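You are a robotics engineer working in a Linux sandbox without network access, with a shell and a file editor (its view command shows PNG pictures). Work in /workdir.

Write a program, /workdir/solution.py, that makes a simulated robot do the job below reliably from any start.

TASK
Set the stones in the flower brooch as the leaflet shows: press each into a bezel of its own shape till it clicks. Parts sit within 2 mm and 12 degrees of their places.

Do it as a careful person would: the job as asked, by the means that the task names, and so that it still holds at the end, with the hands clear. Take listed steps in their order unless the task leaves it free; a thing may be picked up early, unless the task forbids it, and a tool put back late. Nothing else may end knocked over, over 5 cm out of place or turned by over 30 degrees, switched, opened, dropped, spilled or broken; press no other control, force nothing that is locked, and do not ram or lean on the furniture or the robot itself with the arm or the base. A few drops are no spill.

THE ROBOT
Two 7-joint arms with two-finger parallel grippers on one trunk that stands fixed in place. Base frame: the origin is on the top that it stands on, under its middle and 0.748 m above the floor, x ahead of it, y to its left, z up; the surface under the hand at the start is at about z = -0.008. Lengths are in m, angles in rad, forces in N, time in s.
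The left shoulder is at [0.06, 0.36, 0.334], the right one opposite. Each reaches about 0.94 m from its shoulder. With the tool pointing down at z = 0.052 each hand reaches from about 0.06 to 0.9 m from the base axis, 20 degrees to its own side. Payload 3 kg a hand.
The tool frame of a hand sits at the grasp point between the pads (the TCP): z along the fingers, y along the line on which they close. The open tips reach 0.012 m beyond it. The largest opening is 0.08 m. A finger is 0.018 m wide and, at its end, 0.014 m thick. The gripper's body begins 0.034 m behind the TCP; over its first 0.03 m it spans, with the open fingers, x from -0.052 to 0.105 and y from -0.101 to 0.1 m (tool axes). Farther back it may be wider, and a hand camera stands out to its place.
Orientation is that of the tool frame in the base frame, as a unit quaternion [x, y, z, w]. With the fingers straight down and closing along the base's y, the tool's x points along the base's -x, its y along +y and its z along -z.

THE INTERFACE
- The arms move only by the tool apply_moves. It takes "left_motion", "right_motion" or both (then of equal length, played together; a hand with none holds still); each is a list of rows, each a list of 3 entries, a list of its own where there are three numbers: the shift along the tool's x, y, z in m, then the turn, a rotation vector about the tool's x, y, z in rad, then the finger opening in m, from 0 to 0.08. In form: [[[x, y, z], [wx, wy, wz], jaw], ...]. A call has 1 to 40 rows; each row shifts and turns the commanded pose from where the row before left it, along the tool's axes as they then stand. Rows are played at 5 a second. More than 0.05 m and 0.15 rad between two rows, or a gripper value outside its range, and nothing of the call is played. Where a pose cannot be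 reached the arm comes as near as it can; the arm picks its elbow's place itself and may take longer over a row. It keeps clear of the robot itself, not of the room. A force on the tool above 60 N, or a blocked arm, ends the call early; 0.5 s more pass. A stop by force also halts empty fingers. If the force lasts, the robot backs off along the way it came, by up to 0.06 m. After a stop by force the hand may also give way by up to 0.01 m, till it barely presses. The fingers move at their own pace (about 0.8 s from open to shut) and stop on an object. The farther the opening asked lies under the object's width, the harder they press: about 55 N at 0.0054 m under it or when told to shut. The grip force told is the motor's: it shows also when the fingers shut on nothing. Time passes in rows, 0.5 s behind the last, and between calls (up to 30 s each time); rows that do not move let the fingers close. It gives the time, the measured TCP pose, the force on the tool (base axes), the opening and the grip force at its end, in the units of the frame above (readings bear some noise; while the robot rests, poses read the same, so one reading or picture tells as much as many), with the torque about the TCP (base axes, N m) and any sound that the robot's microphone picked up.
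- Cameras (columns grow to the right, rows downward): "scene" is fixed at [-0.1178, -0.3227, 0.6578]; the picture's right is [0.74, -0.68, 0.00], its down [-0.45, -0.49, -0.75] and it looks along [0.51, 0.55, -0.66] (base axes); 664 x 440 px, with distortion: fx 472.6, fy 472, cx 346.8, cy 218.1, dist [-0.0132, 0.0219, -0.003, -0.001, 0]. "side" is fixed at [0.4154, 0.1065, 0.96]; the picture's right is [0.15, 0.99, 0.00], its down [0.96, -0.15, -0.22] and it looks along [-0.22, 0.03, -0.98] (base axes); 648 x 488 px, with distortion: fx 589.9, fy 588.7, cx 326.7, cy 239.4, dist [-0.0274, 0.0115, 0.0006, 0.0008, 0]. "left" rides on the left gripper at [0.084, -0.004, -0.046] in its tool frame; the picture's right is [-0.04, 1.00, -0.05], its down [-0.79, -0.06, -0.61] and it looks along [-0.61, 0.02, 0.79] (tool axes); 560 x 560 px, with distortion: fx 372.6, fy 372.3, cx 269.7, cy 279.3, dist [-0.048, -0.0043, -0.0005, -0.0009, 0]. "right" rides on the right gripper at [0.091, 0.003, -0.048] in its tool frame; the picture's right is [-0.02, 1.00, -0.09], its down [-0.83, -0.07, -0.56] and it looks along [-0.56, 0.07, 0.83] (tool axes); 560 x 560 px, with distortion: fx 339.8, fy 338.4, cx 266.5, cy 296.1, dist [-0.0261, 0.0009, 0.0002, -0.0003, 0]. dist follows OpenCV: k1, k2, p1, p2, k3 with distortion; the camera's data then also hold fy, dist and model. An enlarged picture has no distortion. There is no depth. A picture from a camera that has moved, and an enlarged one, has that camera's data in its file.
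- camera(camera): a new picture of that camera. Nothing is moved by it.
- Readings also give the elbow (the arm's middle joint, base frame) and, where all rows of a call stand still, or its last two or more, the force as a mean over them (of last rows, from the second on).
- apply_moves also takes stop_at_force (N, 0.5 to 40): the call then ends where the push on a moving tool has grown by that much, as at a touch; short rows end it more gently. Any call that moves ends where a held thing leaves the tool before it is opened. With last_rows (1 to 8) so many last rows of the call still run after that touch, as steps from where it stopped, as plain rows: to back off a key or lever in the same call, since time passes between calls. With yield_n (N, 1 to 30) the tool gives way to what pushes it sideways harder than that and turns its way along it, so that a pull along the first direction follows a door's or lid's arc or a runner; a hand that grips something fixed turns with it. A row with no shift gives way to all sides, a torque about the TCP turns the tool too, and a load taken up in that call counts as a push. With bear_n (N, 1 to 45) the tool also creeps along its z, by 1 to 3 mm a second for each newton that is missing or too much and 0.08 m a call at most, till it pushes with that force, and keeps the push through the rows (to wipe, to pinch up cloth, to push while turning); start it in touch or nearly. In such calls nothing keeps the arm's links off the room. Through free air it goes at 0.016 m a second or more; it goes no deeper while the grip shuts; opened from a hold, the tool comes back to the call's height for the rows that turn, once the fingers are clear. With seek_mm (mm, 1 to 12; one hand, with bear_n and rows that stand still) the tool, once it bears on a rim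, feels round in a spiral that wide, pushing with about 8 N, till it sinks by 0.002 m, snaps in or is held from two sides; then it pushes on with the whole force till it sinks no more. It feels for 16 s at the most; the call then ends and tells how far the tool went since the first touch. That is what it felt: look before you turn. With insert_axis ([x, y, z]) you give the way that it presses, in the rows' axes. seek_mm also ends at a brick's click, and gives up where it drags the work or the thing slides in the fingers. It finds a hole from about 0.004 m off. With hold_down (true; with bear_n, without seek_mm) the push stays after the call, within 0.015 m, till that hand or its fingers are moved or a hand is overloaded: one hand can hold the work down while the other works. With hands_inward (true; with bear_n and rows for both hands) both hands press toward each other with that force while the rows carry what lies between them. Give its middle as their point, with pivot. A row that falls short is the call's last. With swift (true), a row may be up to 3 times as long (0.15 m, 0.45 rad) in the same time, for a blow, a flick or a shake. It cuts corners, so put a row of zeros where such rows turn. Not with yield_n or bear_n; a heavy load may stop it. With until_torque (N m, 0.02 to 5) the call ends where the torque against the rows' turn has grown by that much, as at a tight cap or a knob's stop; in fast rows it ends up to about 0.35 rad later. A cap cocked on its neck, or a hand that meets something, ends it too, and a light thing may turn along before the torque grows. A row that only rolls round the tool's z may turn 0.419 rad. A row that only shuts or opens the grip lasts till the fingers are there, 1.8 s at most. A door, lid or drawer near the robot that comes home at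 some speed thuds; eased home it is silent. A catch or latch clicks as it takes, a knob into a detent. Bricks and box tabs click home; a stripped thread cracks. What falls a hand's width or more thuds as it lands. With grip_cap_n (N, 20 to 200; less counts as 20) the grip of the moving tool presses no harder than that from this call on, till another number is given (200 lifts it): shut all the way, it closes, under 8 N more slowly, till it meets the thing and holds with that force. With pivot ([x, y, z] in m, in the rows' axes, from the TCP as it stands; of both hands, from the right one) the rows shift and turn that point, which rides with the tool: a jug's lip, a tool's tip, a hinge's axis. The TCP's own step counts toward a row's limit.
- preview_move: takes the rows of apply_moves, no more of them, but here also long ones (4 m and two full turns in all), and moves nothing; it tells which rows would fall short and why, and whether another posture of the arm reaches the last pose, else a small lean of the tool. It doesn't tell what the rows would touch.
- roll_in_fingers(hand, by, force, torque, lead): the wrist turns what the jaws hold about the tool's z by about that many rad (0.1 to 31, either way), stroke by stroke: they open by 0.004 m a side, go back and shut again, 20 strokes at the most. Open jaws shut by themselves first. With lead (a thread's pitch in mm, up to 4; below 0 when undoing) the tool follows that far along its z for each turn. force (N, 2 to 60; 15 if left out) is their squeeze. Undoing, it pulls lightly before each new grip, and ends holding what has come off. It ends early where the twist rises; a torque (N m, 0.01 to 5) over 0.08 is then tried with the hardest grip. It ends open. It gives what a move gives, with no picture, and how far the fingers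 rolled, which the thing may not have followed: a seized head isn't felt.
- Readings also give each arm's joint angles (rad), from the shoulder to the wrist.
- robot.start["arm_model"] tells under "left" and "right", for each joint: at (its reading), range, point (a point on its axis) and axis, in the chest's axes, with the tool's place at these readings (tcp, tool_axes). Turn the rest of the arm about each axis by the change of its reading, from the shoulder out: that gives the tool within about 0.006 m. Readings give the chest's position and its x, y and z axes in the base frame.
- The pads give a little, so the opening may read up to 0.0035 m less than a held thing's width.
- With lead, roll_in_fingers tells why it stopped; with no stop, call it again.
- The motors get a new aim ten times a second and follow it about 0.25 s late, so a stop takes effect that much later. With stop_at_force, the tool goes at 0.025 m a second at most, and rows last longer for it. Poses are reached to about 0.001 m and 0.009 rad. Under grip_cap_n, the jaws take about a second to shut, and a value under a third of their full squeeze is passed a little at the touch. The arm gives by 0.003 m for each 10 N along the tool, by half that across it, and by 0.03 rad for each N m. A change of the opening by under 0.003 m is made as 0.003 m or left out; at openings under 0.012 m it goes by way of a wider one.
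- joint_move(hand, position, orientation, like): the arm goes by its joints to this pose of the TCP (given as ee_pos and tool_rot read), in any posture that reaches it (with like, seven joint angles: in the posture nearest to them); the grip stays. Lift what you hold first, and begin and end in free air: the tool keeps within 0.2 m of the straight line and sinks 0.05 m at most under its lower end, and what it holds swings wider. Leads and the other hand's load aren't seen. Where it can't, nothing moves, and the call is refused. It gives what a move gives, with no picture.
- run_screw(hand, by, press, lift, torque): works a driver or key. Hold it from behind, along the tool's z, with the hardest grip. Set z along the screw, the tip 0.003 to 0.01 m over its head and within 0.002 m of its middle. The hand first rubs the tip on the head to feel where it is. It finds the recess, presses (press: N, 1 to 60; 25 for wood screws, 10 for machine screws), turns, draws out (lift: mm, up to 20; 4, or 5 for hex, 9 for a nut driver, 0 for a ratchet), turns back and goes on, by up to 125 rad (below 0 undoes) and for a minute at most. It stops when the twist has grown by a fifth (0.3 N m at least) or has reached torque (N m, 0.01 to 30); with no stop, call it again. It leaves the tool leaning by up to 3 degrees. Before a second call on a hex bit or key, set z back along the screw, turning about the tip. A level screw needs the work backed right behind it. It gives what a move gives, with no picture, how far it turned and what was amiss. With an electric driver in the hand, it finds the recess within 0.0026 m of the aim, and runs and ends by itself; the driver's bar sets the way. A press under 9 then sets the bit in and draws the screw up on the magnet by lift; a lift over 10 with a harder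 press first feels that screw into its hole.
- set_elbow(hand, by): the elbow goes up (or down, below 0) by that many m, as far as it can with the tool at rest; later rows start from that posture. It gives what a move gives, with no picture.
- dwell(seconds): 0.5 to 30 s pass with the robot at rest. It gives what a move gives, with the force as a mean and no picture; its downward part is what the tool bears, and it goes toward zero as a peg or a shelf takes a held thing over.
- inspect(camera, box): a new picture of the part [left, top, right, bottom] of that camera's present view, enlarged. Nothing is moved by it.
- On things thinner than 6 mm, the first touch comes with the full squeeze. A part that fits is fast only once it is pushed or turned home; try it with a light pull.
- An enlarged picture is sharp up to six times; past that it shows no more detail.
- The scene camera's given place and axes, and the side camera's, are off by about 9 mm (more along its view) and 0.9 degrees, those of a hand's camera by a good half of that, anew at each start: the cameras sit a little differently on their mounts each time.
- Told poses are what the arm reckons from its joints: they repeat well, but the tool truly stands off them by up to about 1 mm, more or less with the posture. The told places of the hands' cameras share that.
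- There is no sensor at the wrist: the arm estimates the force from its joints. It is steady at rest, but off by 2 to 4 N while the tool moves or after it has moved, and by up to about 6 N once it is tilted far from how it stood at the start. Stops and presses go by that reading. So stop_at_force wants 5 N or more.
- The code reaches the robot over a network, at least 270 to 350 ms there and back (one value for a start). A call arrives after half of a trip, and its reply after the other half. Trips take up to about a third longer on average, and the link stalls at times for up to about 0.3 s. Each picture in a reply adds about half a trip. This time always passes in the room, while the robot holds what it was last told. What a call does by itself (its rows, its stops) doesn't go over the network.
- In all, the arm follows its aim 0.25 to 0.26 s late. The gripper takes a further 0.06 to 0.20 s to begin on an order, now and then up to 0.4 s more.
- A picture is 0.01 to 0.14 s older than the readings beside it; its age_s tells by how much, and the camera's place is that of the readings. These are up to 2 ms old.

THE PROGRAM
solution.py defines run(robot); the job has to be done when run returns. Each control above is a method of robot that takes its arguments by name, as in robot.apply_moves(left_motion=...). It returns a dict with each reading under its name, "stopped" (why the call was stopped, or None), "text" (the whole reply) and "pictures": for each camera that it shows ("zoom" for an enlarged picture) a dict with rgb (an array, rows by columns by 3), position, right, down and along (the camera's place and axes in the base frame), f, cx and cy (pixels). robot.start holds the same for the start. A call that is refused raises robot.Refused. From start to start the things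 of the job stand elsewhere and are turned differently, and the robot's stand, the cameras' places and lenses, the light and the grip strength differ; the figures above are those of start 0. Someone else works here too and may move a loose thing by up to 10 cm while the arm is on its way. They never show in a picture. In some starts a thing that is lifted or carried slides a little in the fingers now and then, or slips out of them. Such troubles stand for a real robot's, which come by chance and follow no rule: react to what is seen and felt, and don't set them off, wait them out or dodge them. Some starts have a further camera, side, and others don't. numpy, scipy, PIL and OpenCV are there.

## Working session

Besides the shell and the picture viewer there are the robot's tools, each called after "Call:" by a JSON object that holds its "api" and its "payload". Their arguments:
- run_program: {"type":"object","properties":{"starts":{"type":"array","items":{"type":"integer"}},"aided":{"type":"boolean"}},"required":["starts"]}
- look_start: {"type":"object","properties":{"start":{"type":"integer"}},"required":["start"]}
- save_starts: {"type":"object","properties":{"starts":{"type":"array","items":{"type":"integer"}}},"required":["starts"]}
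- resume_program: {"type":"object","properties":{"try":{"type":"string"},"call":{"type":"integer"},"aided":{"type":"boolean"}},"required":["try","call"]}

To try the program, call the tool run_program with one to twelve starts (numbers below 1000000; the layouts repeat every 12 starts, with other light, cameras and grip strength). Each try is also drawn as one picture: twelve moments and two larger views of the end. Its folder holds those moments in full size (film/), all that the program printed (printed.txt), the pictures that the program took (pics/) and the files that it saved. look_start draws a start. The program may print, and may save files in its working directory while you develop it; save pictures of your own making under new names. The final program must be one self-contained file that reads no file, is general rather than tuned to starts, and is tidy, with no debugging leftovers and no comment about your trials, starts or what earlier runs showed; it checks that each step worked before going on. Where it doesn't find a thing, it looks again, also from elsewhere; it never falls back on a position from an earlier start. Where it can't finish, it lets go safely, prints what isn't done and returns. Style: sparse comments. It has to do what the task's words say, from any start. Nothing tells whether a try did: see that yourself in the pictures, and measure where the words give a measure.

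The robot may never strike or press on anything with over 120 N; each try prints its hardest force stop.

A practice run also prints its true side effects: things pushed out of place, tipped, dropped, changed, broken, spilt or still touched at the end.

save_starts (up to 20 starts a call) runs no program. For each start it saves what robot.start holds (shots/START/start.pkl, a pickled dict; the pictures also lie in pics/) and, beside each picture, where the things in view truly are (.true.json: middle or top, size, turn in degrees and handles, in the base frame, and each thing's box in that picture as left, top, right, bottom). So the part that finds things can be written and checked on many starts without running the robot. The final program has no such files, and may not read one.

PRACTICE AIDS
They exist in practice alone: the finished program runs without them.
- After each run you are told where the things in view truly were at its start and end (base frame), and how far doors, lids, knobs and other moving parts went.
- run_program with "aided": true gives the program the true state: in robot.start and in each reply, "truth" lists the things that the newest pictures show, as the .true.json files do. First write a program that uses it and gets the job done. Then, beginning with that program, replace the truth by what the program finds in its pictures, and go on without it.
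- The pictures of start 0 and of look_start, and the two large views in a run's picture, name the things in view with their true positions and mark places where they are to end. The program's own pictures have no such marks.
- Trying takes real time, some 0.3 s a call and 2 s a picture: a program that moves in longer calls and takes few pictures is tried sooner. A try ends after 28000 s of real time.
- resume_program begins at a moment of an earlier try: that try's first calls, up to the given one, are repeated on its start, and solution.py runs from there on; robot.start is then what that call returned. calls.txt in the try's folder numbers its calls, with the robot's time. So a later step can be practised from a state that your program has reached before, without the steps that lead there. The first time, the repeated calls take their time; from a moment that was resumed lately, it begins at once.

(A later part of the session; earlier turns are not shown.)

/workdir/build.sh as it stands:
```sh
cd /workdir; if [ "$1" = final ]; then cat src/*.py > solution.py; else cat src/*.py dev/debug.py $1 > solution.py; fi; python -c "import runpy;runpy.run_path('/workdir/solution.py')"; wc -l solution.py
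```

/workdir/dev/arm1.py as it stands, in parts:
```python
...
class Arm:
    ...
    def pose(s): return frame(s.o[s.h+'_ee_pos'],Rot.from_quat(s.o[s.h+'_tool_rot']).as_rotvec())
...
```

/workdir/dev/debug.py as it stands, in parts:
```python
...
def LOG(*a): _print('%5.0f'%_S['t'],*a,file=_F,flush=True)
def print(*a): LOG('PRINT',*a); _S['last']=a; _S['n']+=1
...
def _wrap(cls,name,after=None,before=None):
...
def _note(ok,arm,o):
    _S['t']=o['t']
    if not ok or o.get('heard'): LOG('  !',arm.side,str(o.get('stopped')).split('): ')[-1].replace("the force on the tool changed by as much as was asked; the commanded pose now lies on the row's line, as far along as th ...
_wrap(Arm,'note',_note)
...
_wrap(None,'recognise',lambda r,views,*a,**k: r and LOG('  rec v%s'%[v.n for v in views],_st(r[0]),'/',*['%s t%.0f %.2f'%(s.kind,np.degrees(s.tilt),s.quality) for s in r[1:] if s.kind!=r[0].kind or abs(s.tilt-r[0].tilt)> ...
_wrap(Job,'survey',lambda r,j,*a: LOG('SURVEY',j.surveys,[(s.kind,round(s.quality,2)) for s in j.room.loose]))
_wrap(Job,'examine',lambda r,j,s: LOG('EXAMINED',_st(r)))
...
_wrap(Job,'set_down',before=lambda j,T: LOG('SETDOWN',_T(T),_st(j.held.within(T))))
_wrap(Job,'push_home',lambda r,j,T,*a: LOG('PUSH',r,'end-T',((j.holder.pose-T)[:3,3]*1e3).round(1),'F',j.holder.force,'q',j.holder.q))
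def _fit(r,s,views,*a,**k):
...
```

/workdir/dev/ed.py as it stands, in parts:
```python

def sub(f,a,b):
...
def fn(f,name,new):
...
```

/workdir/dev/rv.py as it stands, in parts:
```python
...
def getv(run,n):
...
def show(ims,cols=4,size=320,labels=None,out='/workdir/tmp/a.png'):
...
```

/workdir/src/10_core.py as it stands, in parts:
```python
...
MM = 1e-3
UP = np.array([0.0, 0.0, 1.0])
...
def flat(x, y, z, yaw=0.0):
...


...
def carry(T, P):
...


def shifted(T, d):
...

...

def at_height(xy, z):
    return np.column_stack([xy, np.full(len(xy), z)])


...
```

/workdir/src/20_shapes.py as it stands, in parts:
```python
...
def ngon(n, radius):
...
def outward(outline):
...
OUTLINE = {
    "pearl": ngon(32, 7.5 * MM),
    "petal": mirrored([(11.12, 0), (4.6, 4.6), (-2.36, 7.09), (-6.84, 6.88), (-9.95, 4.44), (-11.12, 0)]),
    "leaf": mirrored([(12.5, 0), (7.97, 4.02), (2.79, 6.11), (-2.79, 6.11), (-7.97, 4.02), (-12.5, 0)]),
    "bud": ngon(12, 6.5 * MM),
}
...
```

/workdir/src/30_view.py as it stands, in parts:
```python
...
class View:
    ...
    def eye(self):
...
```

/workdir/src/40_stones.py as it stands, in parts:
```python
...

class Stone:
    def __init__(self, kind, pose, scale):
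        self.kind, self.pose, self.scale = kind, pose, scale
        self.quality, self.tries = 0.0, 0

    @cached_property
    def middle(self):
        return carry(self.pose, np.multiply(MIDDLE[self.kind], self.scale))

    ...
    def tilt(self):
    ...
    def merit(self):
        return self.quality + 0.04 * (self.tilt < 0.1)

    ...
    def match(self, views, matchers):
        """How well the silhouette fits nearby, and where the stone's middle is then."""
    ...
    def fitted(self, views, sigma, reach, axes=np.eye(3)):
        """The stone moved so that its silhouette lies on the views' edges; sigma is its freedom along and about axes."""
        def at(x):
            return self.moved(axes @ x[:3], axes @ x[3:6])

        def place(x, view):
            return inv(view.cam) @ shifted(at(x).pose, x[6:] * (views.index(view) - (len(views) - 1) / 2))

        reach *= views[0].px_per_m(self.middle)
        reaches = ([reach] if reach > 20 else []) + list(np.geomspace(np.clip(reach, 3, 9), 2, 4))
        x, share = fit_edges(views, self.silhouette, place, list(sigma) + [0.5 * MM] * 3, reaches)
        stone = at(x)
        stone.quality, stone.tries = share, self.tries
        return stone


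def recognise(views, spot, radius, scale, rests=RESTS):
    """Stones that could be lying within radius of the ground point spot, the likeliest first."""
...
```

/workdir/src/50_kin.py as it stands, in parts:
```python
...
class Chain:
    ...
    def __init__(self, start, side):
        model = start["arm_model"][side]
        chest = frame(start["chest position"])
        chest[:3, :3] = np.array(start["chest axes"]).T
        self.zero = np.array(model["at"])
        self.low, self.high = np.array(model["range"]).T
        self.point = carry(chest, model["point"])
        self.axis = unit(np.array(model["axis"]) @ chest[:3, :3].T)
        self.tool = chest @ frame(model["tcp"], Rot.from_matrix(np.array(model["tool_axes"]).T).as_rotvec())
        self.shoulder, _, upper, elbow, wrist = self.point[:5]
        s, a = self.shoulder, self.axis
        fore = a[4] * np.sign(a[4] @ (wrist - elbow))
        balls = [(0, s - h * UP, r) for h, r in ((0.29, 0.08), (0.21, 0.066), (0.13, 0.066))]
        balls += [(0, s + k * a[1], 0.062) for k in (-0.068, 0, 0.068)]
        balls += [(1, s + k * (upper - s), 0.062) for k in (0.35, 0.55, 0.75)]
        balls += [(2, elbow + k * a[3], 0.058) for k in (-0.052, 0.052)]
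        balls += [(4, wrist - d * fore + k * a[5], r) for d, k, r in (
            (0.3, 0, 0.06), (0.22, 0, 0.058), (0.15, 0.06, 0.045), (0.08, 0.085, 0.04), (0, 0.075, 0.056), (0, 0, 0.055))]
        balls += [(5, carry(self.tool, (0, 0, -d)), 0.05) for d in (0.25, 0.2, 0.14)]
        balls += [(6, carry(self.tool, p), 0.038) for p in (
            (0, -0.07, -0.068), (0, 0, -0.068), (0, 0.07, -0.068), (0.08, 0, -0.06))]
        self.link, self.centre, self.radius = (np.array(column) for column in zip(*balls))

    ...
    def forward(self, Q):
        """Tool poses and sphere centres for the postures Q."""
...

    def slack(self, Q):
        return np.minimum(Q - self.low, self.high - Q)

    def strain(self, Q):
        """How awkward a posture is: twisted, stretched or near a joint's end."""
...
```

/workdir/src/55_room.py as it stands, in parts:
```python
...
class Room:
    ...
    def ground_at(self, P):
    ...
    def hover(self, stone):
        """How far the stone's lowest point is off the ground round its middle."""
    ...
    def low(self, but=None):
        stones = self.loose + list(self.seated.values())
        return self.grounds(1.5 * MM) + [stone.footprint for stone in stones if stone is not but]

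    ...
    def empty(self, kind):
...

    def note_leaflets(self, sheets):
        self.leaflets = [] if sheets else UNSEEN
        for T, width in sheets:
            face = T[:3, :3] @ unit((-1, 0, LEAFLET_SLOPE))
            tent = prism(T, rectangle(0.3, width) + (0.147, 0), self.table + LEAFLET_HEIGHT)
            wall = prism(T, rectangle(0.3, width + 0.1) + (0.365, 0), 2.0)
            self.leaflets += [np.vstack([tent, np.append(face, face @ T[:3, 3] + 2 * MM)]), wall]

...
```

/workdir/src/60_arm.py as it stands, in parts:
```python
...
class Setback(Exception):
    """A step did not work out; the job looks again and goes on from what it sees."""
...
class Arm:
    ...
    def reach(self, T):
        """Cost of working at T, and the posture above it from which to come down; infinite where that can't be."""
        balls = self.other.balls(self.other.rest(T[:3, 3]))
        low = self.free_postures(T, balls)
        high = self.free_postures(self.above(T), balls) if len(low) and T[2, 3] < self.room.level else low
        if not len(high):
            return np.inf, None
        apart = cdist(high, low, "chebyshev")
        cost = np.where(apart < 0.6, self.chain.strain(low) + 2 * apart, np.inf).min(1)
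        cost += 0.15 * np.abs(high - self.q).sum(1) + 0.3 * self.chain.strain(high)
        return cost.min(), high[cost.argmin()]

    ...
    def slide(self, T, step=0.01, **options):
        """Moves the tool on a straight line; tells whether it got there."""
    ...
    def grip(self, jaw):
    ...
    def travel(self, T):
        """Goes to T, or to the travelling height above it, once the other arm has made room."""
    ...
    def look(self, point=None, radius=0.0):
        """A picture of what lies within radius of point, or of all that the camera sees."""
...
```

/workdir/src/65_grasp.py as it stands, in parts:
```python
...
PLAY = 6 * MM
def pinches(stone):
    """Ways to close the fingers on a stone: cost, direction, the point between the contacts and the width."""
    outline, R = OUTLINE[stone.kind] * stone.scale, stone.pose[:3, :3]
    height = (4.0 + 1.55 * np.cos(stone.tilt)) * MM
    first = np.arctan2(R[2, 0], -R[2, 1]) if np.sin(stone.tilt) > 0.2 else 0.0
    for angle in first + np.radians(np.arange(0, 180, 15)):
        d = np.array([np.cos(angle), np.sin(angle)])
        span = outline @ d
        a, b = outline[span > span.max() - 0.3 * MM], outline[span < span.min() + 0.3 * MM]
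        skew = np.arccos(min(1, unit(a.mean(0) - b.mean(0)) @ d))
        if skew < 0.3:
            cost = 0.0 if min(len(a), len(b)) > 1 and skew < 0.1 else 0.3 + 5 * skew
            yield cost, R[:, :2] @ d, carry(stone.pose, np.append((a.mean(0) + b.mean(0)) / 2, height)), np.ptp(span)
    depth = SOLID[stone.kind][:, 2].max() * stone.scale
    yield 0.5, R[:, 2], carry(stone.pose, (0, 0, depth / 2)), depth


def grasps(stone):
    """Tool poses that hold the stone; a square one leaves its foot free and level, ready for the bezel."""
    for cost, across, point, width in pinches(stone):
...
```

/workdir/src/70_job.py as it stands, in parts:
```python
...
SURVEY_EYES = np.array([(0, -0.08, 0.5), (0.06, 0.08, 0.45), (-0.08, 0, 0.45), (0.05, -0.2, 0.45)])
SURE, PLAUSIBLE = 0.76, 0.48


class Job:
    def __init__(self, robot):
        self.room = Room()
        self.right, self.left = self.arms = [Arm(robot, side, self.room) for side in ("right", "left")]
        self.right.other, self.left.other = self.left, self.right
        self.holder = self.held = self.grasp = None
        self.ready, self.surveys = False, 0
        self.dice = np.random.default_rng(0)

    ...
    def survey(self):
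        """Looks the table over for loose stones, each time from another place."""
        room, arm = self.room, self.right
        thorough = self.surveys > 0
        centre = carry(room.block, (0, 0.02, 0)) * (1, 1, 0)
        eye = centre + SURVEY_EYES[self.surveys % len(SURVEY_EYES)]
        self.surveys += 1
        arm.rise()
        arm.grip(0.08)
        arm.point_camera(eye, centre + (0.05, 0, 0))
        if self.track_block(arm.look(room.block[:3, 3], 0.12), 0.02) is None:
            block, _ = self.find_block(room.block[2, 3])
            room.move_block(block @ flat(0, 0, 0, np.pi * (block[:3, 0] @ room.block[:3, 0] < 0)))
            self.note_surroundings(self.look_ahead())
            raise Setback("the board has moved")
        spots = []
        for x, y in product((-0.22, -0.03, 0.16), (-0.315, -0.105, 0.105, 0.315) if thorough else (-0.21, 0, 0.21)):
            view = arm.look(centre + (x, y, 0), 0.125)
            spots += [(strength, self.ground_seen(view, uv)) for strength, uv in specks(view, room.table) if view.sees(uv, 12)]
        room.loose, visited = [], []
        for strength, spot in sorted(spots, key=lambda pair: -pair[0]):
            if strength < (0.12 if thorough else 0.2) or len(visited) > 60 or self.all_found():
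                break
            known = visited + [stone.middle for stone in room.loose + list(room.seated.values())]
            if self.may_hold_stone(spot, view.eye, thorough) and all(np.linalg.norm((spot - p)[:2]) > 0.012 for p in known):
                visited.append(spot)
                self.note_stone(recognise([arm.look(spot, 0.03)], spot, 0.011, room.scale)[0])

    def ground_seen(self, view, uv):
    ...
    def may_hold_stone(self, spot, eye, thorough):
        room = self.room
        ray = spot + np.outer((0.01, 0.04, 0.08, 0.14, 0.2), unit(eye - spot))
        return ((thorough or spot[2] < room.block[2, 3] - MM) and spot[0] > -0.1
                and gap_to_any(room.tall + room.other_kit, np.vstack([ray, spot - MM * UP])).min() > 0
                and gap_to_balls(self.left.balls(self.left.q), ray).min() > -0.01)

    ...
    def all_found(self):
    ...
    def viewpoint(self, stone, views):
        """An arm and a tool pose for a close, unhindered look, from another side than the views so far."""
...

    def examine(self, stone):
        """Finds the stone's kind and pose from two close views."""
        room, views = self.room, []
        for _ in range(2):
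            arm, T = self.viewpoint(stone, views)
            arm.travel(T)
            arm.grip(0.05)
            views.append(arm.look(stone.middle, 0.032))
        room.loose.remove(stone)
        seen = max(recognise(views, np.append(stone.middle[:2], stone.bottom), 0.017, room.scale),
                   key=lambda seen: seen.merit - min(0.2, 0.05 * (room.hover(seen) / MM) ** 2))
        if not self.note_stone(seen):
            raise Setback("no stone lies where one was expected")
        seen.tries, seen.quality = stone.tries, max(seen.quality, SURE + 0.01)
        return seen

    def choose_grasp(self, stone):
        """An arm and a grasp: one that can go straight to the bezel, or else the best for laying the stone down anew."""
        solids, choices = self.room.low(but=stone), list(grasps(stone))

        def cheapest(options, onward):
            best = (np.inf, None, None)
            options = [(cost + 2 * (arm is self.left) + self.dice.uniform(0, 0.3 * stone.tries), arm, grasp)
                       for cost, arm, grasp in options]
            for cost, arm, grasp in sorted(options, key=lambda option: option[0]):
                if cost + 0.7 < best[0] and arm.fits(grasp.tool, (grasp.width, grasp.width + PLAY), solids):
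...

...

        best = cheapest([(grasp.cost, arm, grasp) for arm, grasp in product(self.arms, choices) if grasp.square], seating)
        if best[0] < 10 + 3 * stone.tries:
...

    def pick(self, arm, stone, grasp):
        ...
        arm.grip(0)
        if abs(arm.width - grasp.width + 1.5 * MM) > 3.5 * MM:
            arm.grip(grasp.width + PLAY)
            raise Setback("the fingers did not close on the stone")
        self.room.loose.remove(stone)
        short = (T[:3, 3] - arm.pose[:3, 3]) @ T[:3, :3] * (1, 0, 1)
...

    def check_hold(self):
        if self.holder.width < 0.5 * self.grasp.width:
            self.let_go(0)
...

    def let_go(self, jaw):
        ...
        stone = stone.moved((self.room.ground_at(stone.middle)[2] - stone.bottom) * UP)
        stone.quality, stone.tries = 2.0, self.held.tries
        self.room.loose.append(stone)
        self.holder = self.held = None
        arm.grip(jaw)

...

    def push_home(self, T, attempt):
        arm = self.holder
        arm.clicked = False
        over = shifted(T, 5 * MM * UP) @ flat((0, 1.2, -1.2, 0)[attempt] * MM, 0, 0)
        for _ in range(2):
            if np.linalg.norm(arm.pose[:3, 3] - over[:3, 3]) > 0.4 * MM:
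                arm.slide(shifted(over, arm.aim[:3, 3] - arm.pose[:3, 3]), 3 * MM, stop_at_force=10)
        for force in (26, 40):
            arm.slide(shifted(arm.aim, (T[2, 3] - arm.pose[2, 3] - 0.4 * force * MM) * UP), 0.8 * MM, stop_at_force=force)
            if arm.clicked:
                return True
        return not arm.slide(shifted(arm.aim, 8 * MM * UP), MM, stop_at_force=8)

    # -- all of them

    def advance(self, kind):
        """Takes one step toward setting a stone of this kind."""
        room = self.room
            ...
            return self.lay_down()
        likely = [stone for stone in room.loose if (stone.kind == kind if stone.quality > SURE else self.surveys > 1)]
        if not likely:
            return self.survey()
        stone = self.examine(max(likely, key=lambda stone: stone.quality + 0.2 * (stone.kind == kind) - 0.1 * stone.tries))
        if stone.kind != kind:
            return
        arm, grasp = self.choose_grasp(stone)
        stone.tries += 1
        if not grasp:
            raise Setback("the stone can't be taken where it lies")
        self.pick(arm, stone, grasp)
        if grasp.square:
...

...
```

```bash
cd /workdir && cat > tmp/s.py <<'E'
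import re,glob,numpy as np
T=[];Jk=[];bad=[]
for f in sorted(glob.glob('runs/014_*/log.txt')):
    L=open(f).read().split('SURVEY 1')[0].split('\n')
    for l in L:
        m=re.match(r'.*rec v\[(\d+)\] (\w+) \[(.*?)\] yaw\S+ tilt(\d+) q(\S+)',l)
        if not m: continue
        p=np.array(m[3].split(),float); t=re.search(r'TRUE (.*?) \[(.*?)\]',l)
        if t and 'tiara' not in t[1] and np.linalg.norm((np.array(t[2].split(),float)-p)[:2])<9:
            T.append(float(m[5]))
            if float(m[5])<.8 or m[2] not in t[1]: print(f.split('/')[1],l[9:].split('/')[0],l.split('|')[1]); bad.append((f.split('/')[1],int(m[1])))
        else: Jk.append((float(m[5]),int(m[4])))
Jk=np.array(Jk); print(len(T),np.percentile(T,[5,10,25,50])); up=(Jk[:,1]<10)|(Jk[:,1]>175); print(np.sort(Jk[up,0])[-10:],np.sort(Jk[~up,0])[-10:],len(Jk))
import sys; sys.path.insert(0,'dev')
from rv import *
show([getv(*b).rgb for b in bad[:18]],6,210,['%s v%d'%(b[0][4:],b[1]) for b in bad])
E
python tmp/s.py
```

```text
014_start0 ec v[26] pearl [215.4 204.5  10.5] yaw0 tilt1 q0.67   TRUE brooch pearl [215. 204.  11.] -60.0 0
014_start1 ec v[23] petal [147.4 109.1   3.9] yaw-90 tilt0 q0.79   TRUE blue petal stone [146. 108.   4.] -90.0 0
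014_start1 ec v[28] leaf [96.1 69.1  3.8] yaw66 tilt1 q0.70   TRUE green leaf stone [95. 69.  4.] -114.0 0
014_start1 ec v[35] petal [122.7 -82.    3.9] yaw-60 tilt0 q0.79   TRUE blue petal stone [123. -84.   4.] -60.0 0
014_start10 ec v[39] petal [281.8 400.3  -1.1] yaw151 tilt179 q0.78   TRUE blue petal stone [280. 397.  10.] 148.0 0
014_start11 ec v[26] pearl [306.3 317.2   5.2] yaw-63 tilt93 q0.72   TRUE brooch pearl [305. 319.   4.] -160.0 95
014_start11 ec v[28] petal [112.2 194.7   3.8] yaw-91 tilt89 q0.78   TRUE blue petal stone [111. 194.   2.] -90.0 90
014_start2 ec v[26] pearl [330.9 386.8   0.6] yaw1 tilt0 q0.70   TRUE brooch pearl [330. 387.   1.] 2.0 0
014_start2 ec v[33] petal [405.7 243.1   0.8] yaw159 tilt180 q0.66   TRUE blue petal stone [403. 240.  12.] 159.0 0
014_start3 ec v[33] petal [424.9 218.2   1.9] yaw-18 tilt0 q0.72   TRUE blue petal stone [423. 212.  15.] -19.0 0
014_start4 ec v[35] petal [185.5 173.8  -3. ] yaw-63 tilt0 q0.73   TRUE blue petal stone [186. 172.  -3.] -63.0 0
014_start5 ec v[24] leaf [164.1 237.5   4.8] yaw45 tilt0 q0.78   TRUE green leaf stone [165. 237.   5.] 45.0 0
014_start5 ec v[25] pearl [384.5 379.   17.2] yaw-0 tilt1 q0.74   TRUE brooch pearl [385. 378.  18.] -59.0 0
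014_start5 ec v[36] petal [279.5 549.8   4.7] yaw-172 tilt0 q0.71   TRUE blue petal stone [279. 549.   5.] -173.0 0
014_start5 ec v[47] petal [229.9 425.6   4.7] yaw123 tilt1 q0.60   TRUE blue petal stone [230. 426.   5.] 123.0 0
014_start6 ec v[27] pearl [488.2 296.   -1.4] yaw0 tilt0 q0.78   TRUE brooch pearl [488. 295.  -1.] -37.0 0
014_start6 ec v[32] petal [490.3 199.7  -2.4] yaw-37 tilt0 q0.78   TRUE blue petal stone [491. 199.  -2.] -37.0 0
014_start8 ec v[25] pearl [304.9  39.8  17.6] yaw-1 tilt1 q0.65   TRUE brooch pearl [305.  40.  18.] -55.0 0
014_start8 ec v[33] petal [352.6 115.3  16.7] yaw-46 tilt0 q0.79   TRUE blue petal stone [354. 114.  17.] -46.0 0
014_start9 ec v[37] leaf [484.3 119.8   1.2] yaw136 tilt0 q0.79   TRUE green leaf stone [484. 120.   1.] 136.0 0
014_start9 ec v[39] petal [489.5 161.7   1.2] yaw45 tilt0 q0.77   TRUE blue petal stone [490. 163.   1.] 46.0 0
121 [0.71 0.78 0.87 0.95]
[0.29 0.29 0.31 0.33 0.34 0.41 0.44 0.45 0.55 0.55] [0.65 0.65 0.65 0.66 0.66 0.67 0.67 0.7  0.7  0.71] 192
```

View /workdir/tmp/a.png

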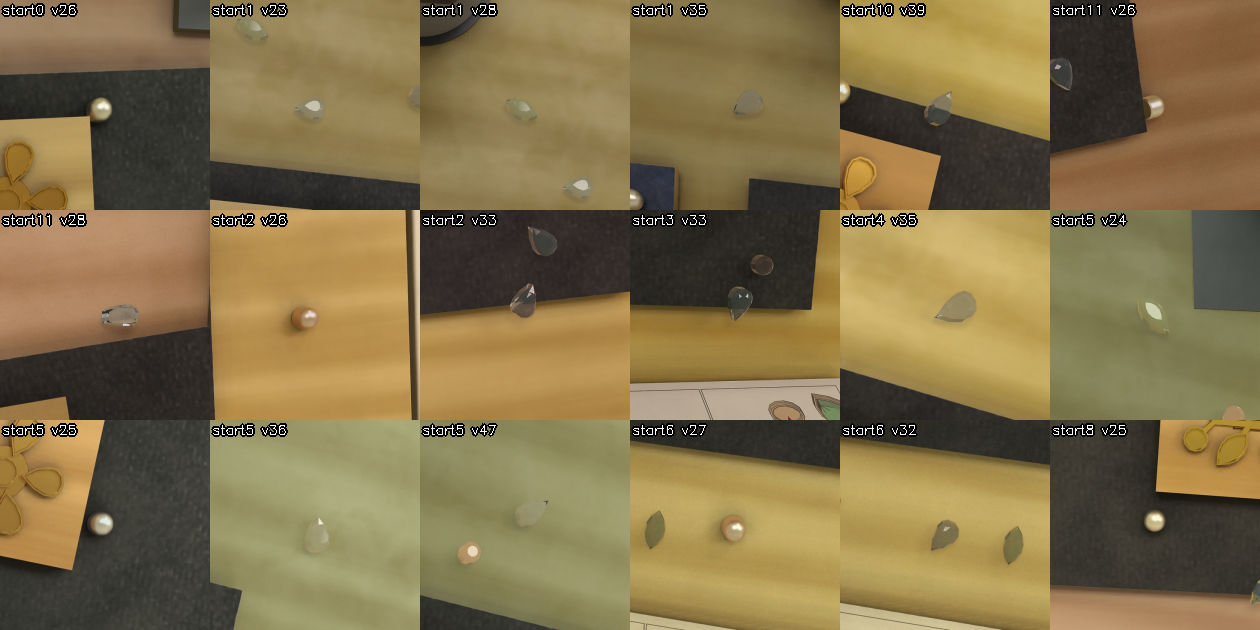

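```bash
cd /workdir && cat > dev/lg <<'E'
#!/bin/sh
# lg run from to
grep -v ' rec v\[[0-9]*\] \|mount\|leaflets\|  block\|  route\|SURVEY' /workdir/runs/$1/log.txt | sed 's/REFUSED \([a-z]*\) .*\(\[[^[]*\]\) it.*/REFUSED \1 \2/; s/ q \[.*//; s/blue petal stone\|green leaf stone\|pink bud stone\|brooch pearl//' | tr -s ' ' | sed -n "${2:-1},${3:-\$}p" | cut -c1-170
E
chmod +x dev/lg; dev/lg 014_start1 | grep -v 'q0\.[0-4]\|no stone lies' | head -48; echo; dev/lg 014_start11 1 16
```

```text
 104 REFUSED right [243. 287. 100.]
 104 REFUSED right [243. 287. 100.]
 104 REFUSED right [243. 287. 100.]
 104 REFUSED right [243. 287. 100.]
 104 PRINT pearl: a pose is out of reach
 222 posture off right [ 1.03 0.03 0.12 2.81 -0.01 0.31 -3.04] [ 0.81 0.03 0.33 2.81 -0.03 0.3 -3.02]
 267 rec v[145, 146] leaf [243.9 62.5 26.5] yaw-145 tilt179 q0.54 / leaf t1 0.42 petal t1 0.41 
 267 EXAMINED leaf [243.9 62.5 26.5] yaw-145 tilt179 q0.77
 303 rec v[153, 154] pearl [236.6 293. 6.6] yaw66 tilt94 q0.99 / pearl t165 0.47 pearl t1 0.40 | TRUE [236. 292. 6.] 129.0 95
 303 EXAMINED pearl [236.6 293. 6.6] yaw66 tilt94 q0.99
 303 GRASP None cpu0.3
 303 PRINT pearl: the stone can't be taken where it lies
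 308 REFUSED right [237. 293. 70.]
 308 REFUSED right [237. 293. 70.]
 308 REFUSED right [237. 293. 70.]
 312 REFUSED right [237. 293. 70.]
 312 PRINT pearl: a pose is out of reach
 319 rec v[156, 157] pearl [236.8 293.1 6.5] yaw55 tilt93 q0.96 / pearl t164 0.45 pearl t147 0.38 | TRUE [236. 292. 6.] 129.0 95
 319 EXAMINED pearl [236.8 293.1 6.5] yaw55 tilt93 q0.96
 319 GRASP None cpu0.3
 319 PRINT pearl: the stone can't be taken where it lies
 330 rec v[158, 159] pearl [236.5 293.2 6.2] yaw53 tilt93 q0.95 / pearl t164 0.45 pearl t144 0.41 | TRUE [236. 292. 6.] 129.0 95
 330 EXAMINED pearl [236.5 293.2 6.2] yaw53 tilt93 q0.95
 330 GRASP None cpu0.3
 330 PRINT pearl: the stone can't be taken where it lies
 344 rec v[160, 161] pearl [236.4 293.4 6.4] yaw76 tilt93 q0.89 / pearl t144 0.50 pearl t165 0.46 | TRUE [236. 292. 6.] 129.0 95
 344 EXAMINED pearl [236.4 293.4 6.4] yaw76 tilt93 q0.89
 344 GRASP None cpu0.3
 344 PRINT pearl: the stone can't be taken where it lies
 355 rec v[162, 163] pearl [236.6 293. 6.6] yaw61 tilt94 q0.95 / pearl t163 0.42 petal t93 0.38 | TRUE [236. 292. 6.] 129.0 95
 355 EXAMINED pearl [236.6 293. 6.6] yaw61 tilt94 q0.95
 355 GRASP None cpu0.3
 355 PRINT pearl: the stone can't be taken where it lies
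 355 REFUSED right [237. 293. 70.]
 355 REFUSED right [237. 293. 70.]
 355 REFUSED right [237. 293. 70.]
 363 REFUSED right [237. 293. 70.]
 363 PRINT pearl: a pose is out of reach
 369 rec v[164, 165] pearl [236.6 293.4 6.6] yaw41 tilt93 q0.90 / petal t0 0.35 bud t180 0.37 | TRUE [236. 292. 6.] 129.0 95
 369 EXAMINED pearl [236.6 293.4 6.6] yaw41 tilt93 q0.90
 369 GRASP None cpu0.3
 369 PRINT pearl: the stone can't be taken where it lies
 400 REFUSED left [ 26. -123. 100.]
 402 REFUSED left [ 26. -123. 100.]
 402 REFUSED left [ 26. -123. 100.]
 402 REFUSED left [134. 43. 278.]
 402 PRINT pearl: a pose is out of reach
 423 REFUSED left [ -4. -131. 100.]

 145 rec v[94, 95] pearl [305.6 318.5 4.4] yaw-52 tilt93 q0.85 / bud t93 0.47 bud t180 0.37 | TRUE [305. 319. 4.] -160.0 95
 145 EXAMINED pearl [305.6 318.5 4.4] yaw-52 tilt93 q0.85
 145 GRASP ('right', '[304.4 322.7 14.8] yaw-74 lean-0 roll-0', 'w16.3', False, 'c1.3') cpu0.2
 155 fit pick v96 pearl [305.4 319. 4.5] yaw-54 tilt93 q1.00 d(tool) [ 0.6 -0. -0.1] | TRUE [305. 319. 4.] -160.0 95
 161 PICKED w 0.014 short [-0.4 0. -0.3]
 161 SETDOWN [263.4 -65.9 29.5] yaw-20 lean-56 roll0 pearl [258.1 -64. 20. ] yaw159 tilt37 q0.00
 187 rec v[97, 98] pearl [268.2 -67.7 15.7] yaw1 tilt0 q0.97 / petal t0 0.37 petal t0 0.36 | TRUE [268. -68. 16.] -164.0 0
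 187 EXAMINED pearl [268.2 -67.7 15.7] yaw1 tilt0 q0.97
 187 GRASP ('right', '[268.9 -66.5 25.6] yaw61 lean-20 roll0', 'w16.2', False, 'c0.2') cpu4.1
 198 fit pick v99 pearl [268.2 -67.6 16. ] yaw1 tilt0 q0.97 d(tool) [ 0. 0.1 -0.3] | TRUE [268. -68. 16.] -164.0 0
 205 PICKED w 0.014 short [-0.3 0. -0.6]
 205 SETDOWN [259. -63.7 25.7] yaw20 lean-20 roll0 pearl [258.1 -64. 16.3] yaw-40 tilt0 q0.00
 223 rec v[100, 101] pearl [258.8 -64.3 15.7] yaw1 tilt0 q0.97 / petal t1 0.39 bud t92 0.40 | TRUE [258. -64. 16.] 156.0 0
 223 EXAMINED pearl [258.8 -64.3 15.7] yaw1 tilt0 q0.97
 223 GRASP ('right', '[259.5 -64.3 25.5] yaw-179 lean10 roll0', 'w16.3', False, 'c0.1') cpu3.9
 234 fit pick v102 pearl [259.4 -64.2 15.8] yaw1 tilt0 q0.96 d(tool) [ 0.6 -0. -0.2] | TRUE [258. -64. 16.] 156.0 0
```

```bash
cd /workdir && python dev/rv.py 014_start1 153 154 145 146
```

```text
(no output)
```

View /workdir/tmp/a.png

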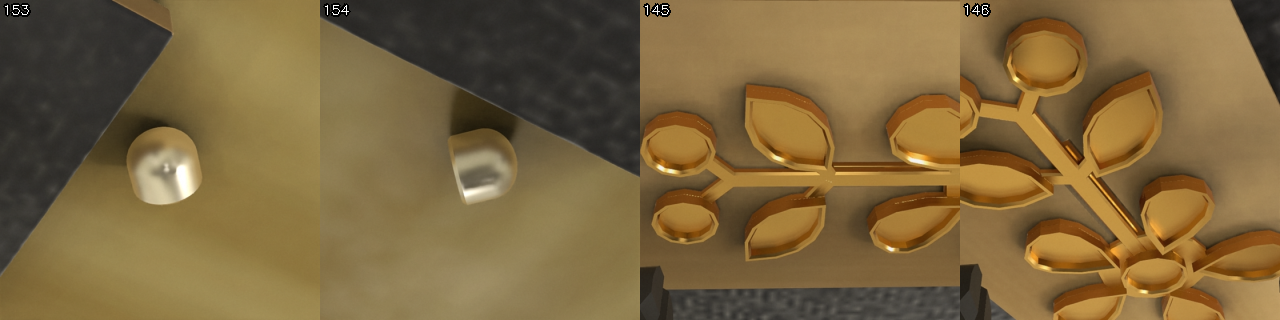

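```bash
cd /workdir && python - <<'E'
exec(open('dev/ed.py').read())
sub('50','((0.29, 0.08), (0.21, 0.066), (0.13, 0.066))','((0.29, 0.09), (0.22, 0.096), (0.14, 0.085))')
sub('50','''    def slack(self''','''    def give(self, q):
        """How far the tool yields to each newton that pushes it up; the arm's inertia makes that way slant outward."""
        tools, centres = self.forward(np.vstack([q, q + 1e-5 * np.eye(7)]))
        J, B = ((P[1:] - P[0]).reshape(7, -1) / 1e-5 for P in (tools[:, :3, 3], centres))
        return J.T @ np.linalg.solve(105 * B @ B.T + 90 * np.eye(7), J[:, 2])

    def slack(self''')
sub('40','''        self.quality, self.tries = 0.0, 0
''','''        self.quality, self.trust, self.tries = 0.0, 0.0, 0
''')
sub('40','''        return self.quality + 0.04 * (self.tilt < 0.1)''','''        """The quality of the fit, marked down for a stone on its side, which any corner resembles."""
        return self.quality - 0.04 * (self.tilt > 0.1) - 0.13 * (np.sin(self.tilt) > 0.1)''')
sub('40','''        stone.quality, stone.tries = share, self.tries
''','''        stone.quality = share
''')
sub('40','''class Stone:''','''PLAUSIBLE, SURE, CHECKED = 0.4, 0.58, 1.1


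class Stone:''')
sub('70','SURE, PLAUSIBLE = 0.76, 0.48\n','')
sub('55','stones = self.loose + list(self.seated.values())','stones = [stone for stone in self.loose if stone.trust > SURE] + list(self.seated.values())')
sub('55','''    def note_leaflets(''','''    def surplus(self, kind):
        return sum(stone.kind == kind and stone.trust > SURE for stone in self.loose) - len(self.empty(kind))

    def on_block(self, P):
        return self.ground_at(P)[2] > self.block[2, 3] - MM

    def note_stone(self, stone, trust):
        twins = [other for other in self.loose if apart(other.middle, stone.middle) < 0.011]
        if trust >= max([PLAUSIBLE] + [twin.trust for twin in twins]):
            stone.trust = trust
            self.loose = [other for other in self.loose if other not in twins] + [stone]

    def note_leaflets(''')
sub('10','''def at_height(''','''def apart(p, q):
    return np.linalg.norm(p[:2] - q[:2])


def at_height(''')
sub('60','''        apart = cdist(high, low, "chebyshev")
        cost = np.where(apart < 0.6, self.chain.strain(low) + 2 * apart, np.inf).min(1)''','''        change = cdist(high, low, "chebyshev")
        cost = np.where(change < 0.6, self.chain.strain(low) + 2 * change, np.inf).min(1)''')
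fn('70','note_stone',''); fn('70','all_found','')
sub('70','''        room.loose, visited = [], []
''','''        earlier, room.loose, visited = room.loose, [], []
''')
sub('70','''len(visited) > 60 or self.all_found():''','''len(visited) > 60 or min(map(room.surplus, OUTLINE)) >= 0 + thorough:''')
sub('70','''all(np.linalg.norm((spot - p)[:2]) > 0.012 for p in known):
                visited.append(spot)
                self.note_stone(recognise([arm.look(spot, 0.03)], spot, 0.011, room.scale)[0])
''','''all(apart(spot, p) > 0.012 for p in known):
                visited.append(spot)
                stone = recognise([arm.look(spot, 0.03)], spot, 0.011, room.scale)[0]
                stone.tries = max([old.tries for old in earlier if apart(old.middle, stone.middle) < 0.011], default=0)
                trust = min(stone.merit, SURE - 0.01) if room.on_block(spot) else stone.merit
                room.note_stone(stone, trust - 0.15 * sum(apart(stone.middle, p) < 0.011 for p in self.letdowns))
''')
sub('70','(thorough or spot[2] < room.block[2, 3] - MM)','(thorough or not room.on_block(spot))')
sub('70','self.ready, self.surveys = False, 0','self.ready, self.surveys, self.letdowns = False, 0, []')
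fn('70','examine','''
    def examine(self, stone):
        """Finds the stone's kind and pose from two close views."""
        room, views = self.room, []
        try:
            for _ in range(2):
                arm, T = self.viewpoint(stone, views)
                arm.travel(T)
                arm.grip(0.05)
                views.append(arm.look(stone.middle, 0.032))
        except Setback:
            stone.tries += 1
            raise
        room.loose.remove(stone)
        seen = max(recognise(views, np.append(stone.middle[:2], stone.bottom), 0.017, room.scale),
                   key=lambda seen: seen.merit - min(0.2, 0.05 * (room.hover(seen) / MM) ** 2))
        if (seen.quality < (0.62 if room.on_block(seen.middle) else 0.5)
                or any(np.linalg.norm(other.middle - seen.middle) < 8 * MM for other in room.seated.values())):
            self.letdowns.append(stone.middle)
            raise Setback("no stone lies where one was expected")
        seen.tries = stone.tries
        room.note_stone(seen, CHECKED)
        return seen
''')
sub('70','''        stone.quality, stone.tries = 2.0, self.held.tries
        self.room.loose.append(stone)
''','''        stone.tries = self.held.tries
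        self.room.note_stone(stone, CHECKED)
''')
sub('70','''        likely = [stone for stone in room.loose if (stone.kind == kind if stone.quality > SURE else self.surveys > 1)]
        if not likely:
            return self.survey()
        stone = self.examine(max(likely, key=lambda stone: stone.quality + 0.2 * (stone.kind == kind) - 0.1 * stone.tries))
        if stone.kind != kind:
            return
        arm, grasp = self.choose_grasp(stone)
        stone.tries += 1
        if not grasp:
            raise Setback("the stone can't be taken where it lies")
''','''        stone = self.candidate(kind)
        if not stone:
            return self.survey()
        stone = self.examine(stone)
        if stone.kind != kind:
            return
        arm, grasp = self.choose_grasp(stone, True)
        stone.tries += 1
        neighbours = [other for other in room.loose if other.trust > SURE and 0 < apart(other.middle, stone.middle) < 0.045]
        if not grasp and neighbours:
            stone = self.examine(min(neighbours, key=lambda other: apart(other.middle, stone.middle) + other.tries))
            arm, grasp = self.choose_grasp(stone, False)
            stone.tries += 1
        if not grasp:
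            raise Setback("the stone can't be taken where it lies")
''')
sub('70','''    def advance(self''','''    def candidate(self, kind):
        """The most promising stone of this kind; failing that, after a fresh survey, anything that could be one."""
        room = self.room
        stones = [stone for stone in room.loose if stone.kind == kind and stone.trust > SURE]
        if not stones and self.surveys:
            stones = [stone for stone in room.loose if stone.tries < 2 and stone.trust < CHECKED
                      and (stone.trust <= SURE or room.surplus(stone.kind) > 0)]
        return max(stones, key=lambda stone: stone.trust + 0.1 * (stone.kind == kind) - 0.1 * stone.tries, default=None)

    def advance(self''')
sub('70','def choose_grasp(self, stone):','def choose_grasp(self, stone, due):')
sub('70','if grasp.square], seating)','if grasp.square and due], seating)')
sub('70','''        if abs(arm.width - grasp.width + 1.5 * MM) > 3.5 * MM:
            arm.grip(grasp.width + PLAY)
            raise Setback("the fingers did not close on the stone")
''','''        if not 6 * MM < arm.width < grasp.width + 2 * MM:
            arm.grip(grasp.width + PLAY)
            raise Setback("the fingers did not close on the stone")
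        if abs(arm.width - grasp.width + 1.5 * MM) > 2.5 * MM:
            grasp = grasp._replace(square=False)
''')
sub('70','if self.holder.width < 0.5 * self.grasp.width:','if self.holder.width < 5 * MM:')
fn('70','push_home','''
    def push_home(self, T, attempt):
        """Presses ever harder till the stone clicks. Without a click, a light pull tells whether it is fast."""
        arm = self.holder
        arm.clicked = False
        over = shifted(T, 5 * MM * UP) @ flat((0, 1.2, -1.2, 0)[attempt] * MM, 0, 0)
        for _ in range(2):
            if np.linalg.norm(arm.pose[:3, 3] - over[:3, 3]) > 0.4 * MM:
                arm.slide(shifted(over, arm.aim[:3, 3] - arm.pose[:3, 3]), 3 * MM, stop_at_force=10)
        arm.slide(shifted(arm.aim, -0.012 * UP), 0.8 * MM, stop_at_force=6)
        touch, give = shifted(arm.aim, (arm.pose[2, 3] - arm.aim[2, 3]) * UP), arm.chain.give(arm.q) * (0.85, 0.85, 0.95)
        for force in (12, 20, 28, 37, 47):
            if arm.clicked or not arm.slide(shifted(touch, -force * give), 1.5 * MM) or apart(arm.pose[:3, 3], T[:3, 3]) > 3.5 * MM:
                break
        arm.slide(shifted(arm.aim, arm.pose[:3, 3] - arm.aim[:3, 3]), 4 * MM)
        return arm.clicked or not arm.slide(shifted(arm.aim, 8 * MM * UP), MM, stop_at_force=8)
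''')
sub('65','''    yield 0.5, R[:, 2], carry(stone.pose, (0, 0, depth / 2)), depth
''','''    yield 0.5, R[:, 2], carry(stone.pose, (0, 0, depth / 2)), depth
    for d in at_height(ngon(24, 1), 0)[:12]:
        span = (stone.corners - stone.middle) @ d
        yield 4.0, d, stone.middle + d * (span.max() + span.min()) / 2, np.ptp(span)
''')
sub('dev/debug.py',"[(s.kind,round(s.quality,2)) for s in j.room.loose]","*['%s%.0f'%(s.kind[:3],s.trust*100) for s in j.room.loose]")
sub('dev/debug.py',"    if not ok or o.get('heard'): LOG(","    if _tb.extract_stack()[-4].name=='push_home': _S['push'].append('%s%s'%(arm.force.round().astype(int),(arm.pose[:3,3]*1e3-_S['T']).round(1))+(' '+o['heard'] if o.get('heard') else '')+('' if ok else '!'))\n    elif not ok or o.get('heard'): LOG(")
sub('dev/debug.py',"""LOG('PUSH',r,'end-T',((j.holder.pose-T)[:3,3]*1e3).round(1),'F',j.holder.force,'q',j.holder.q))""","""LOG('PUSH',r,*_S['push']),lambda j,T,*a:_S.update(push=[],T=T[:3,3]*1e3))
_wrap(Job,'prepare',lambda r,j:_pk.dump((vars(j.room),j.right.mount,j.left.mount),open('room.pkl','wb')))""")
E
sh build.sh
```

```text
1604 solution.py
```

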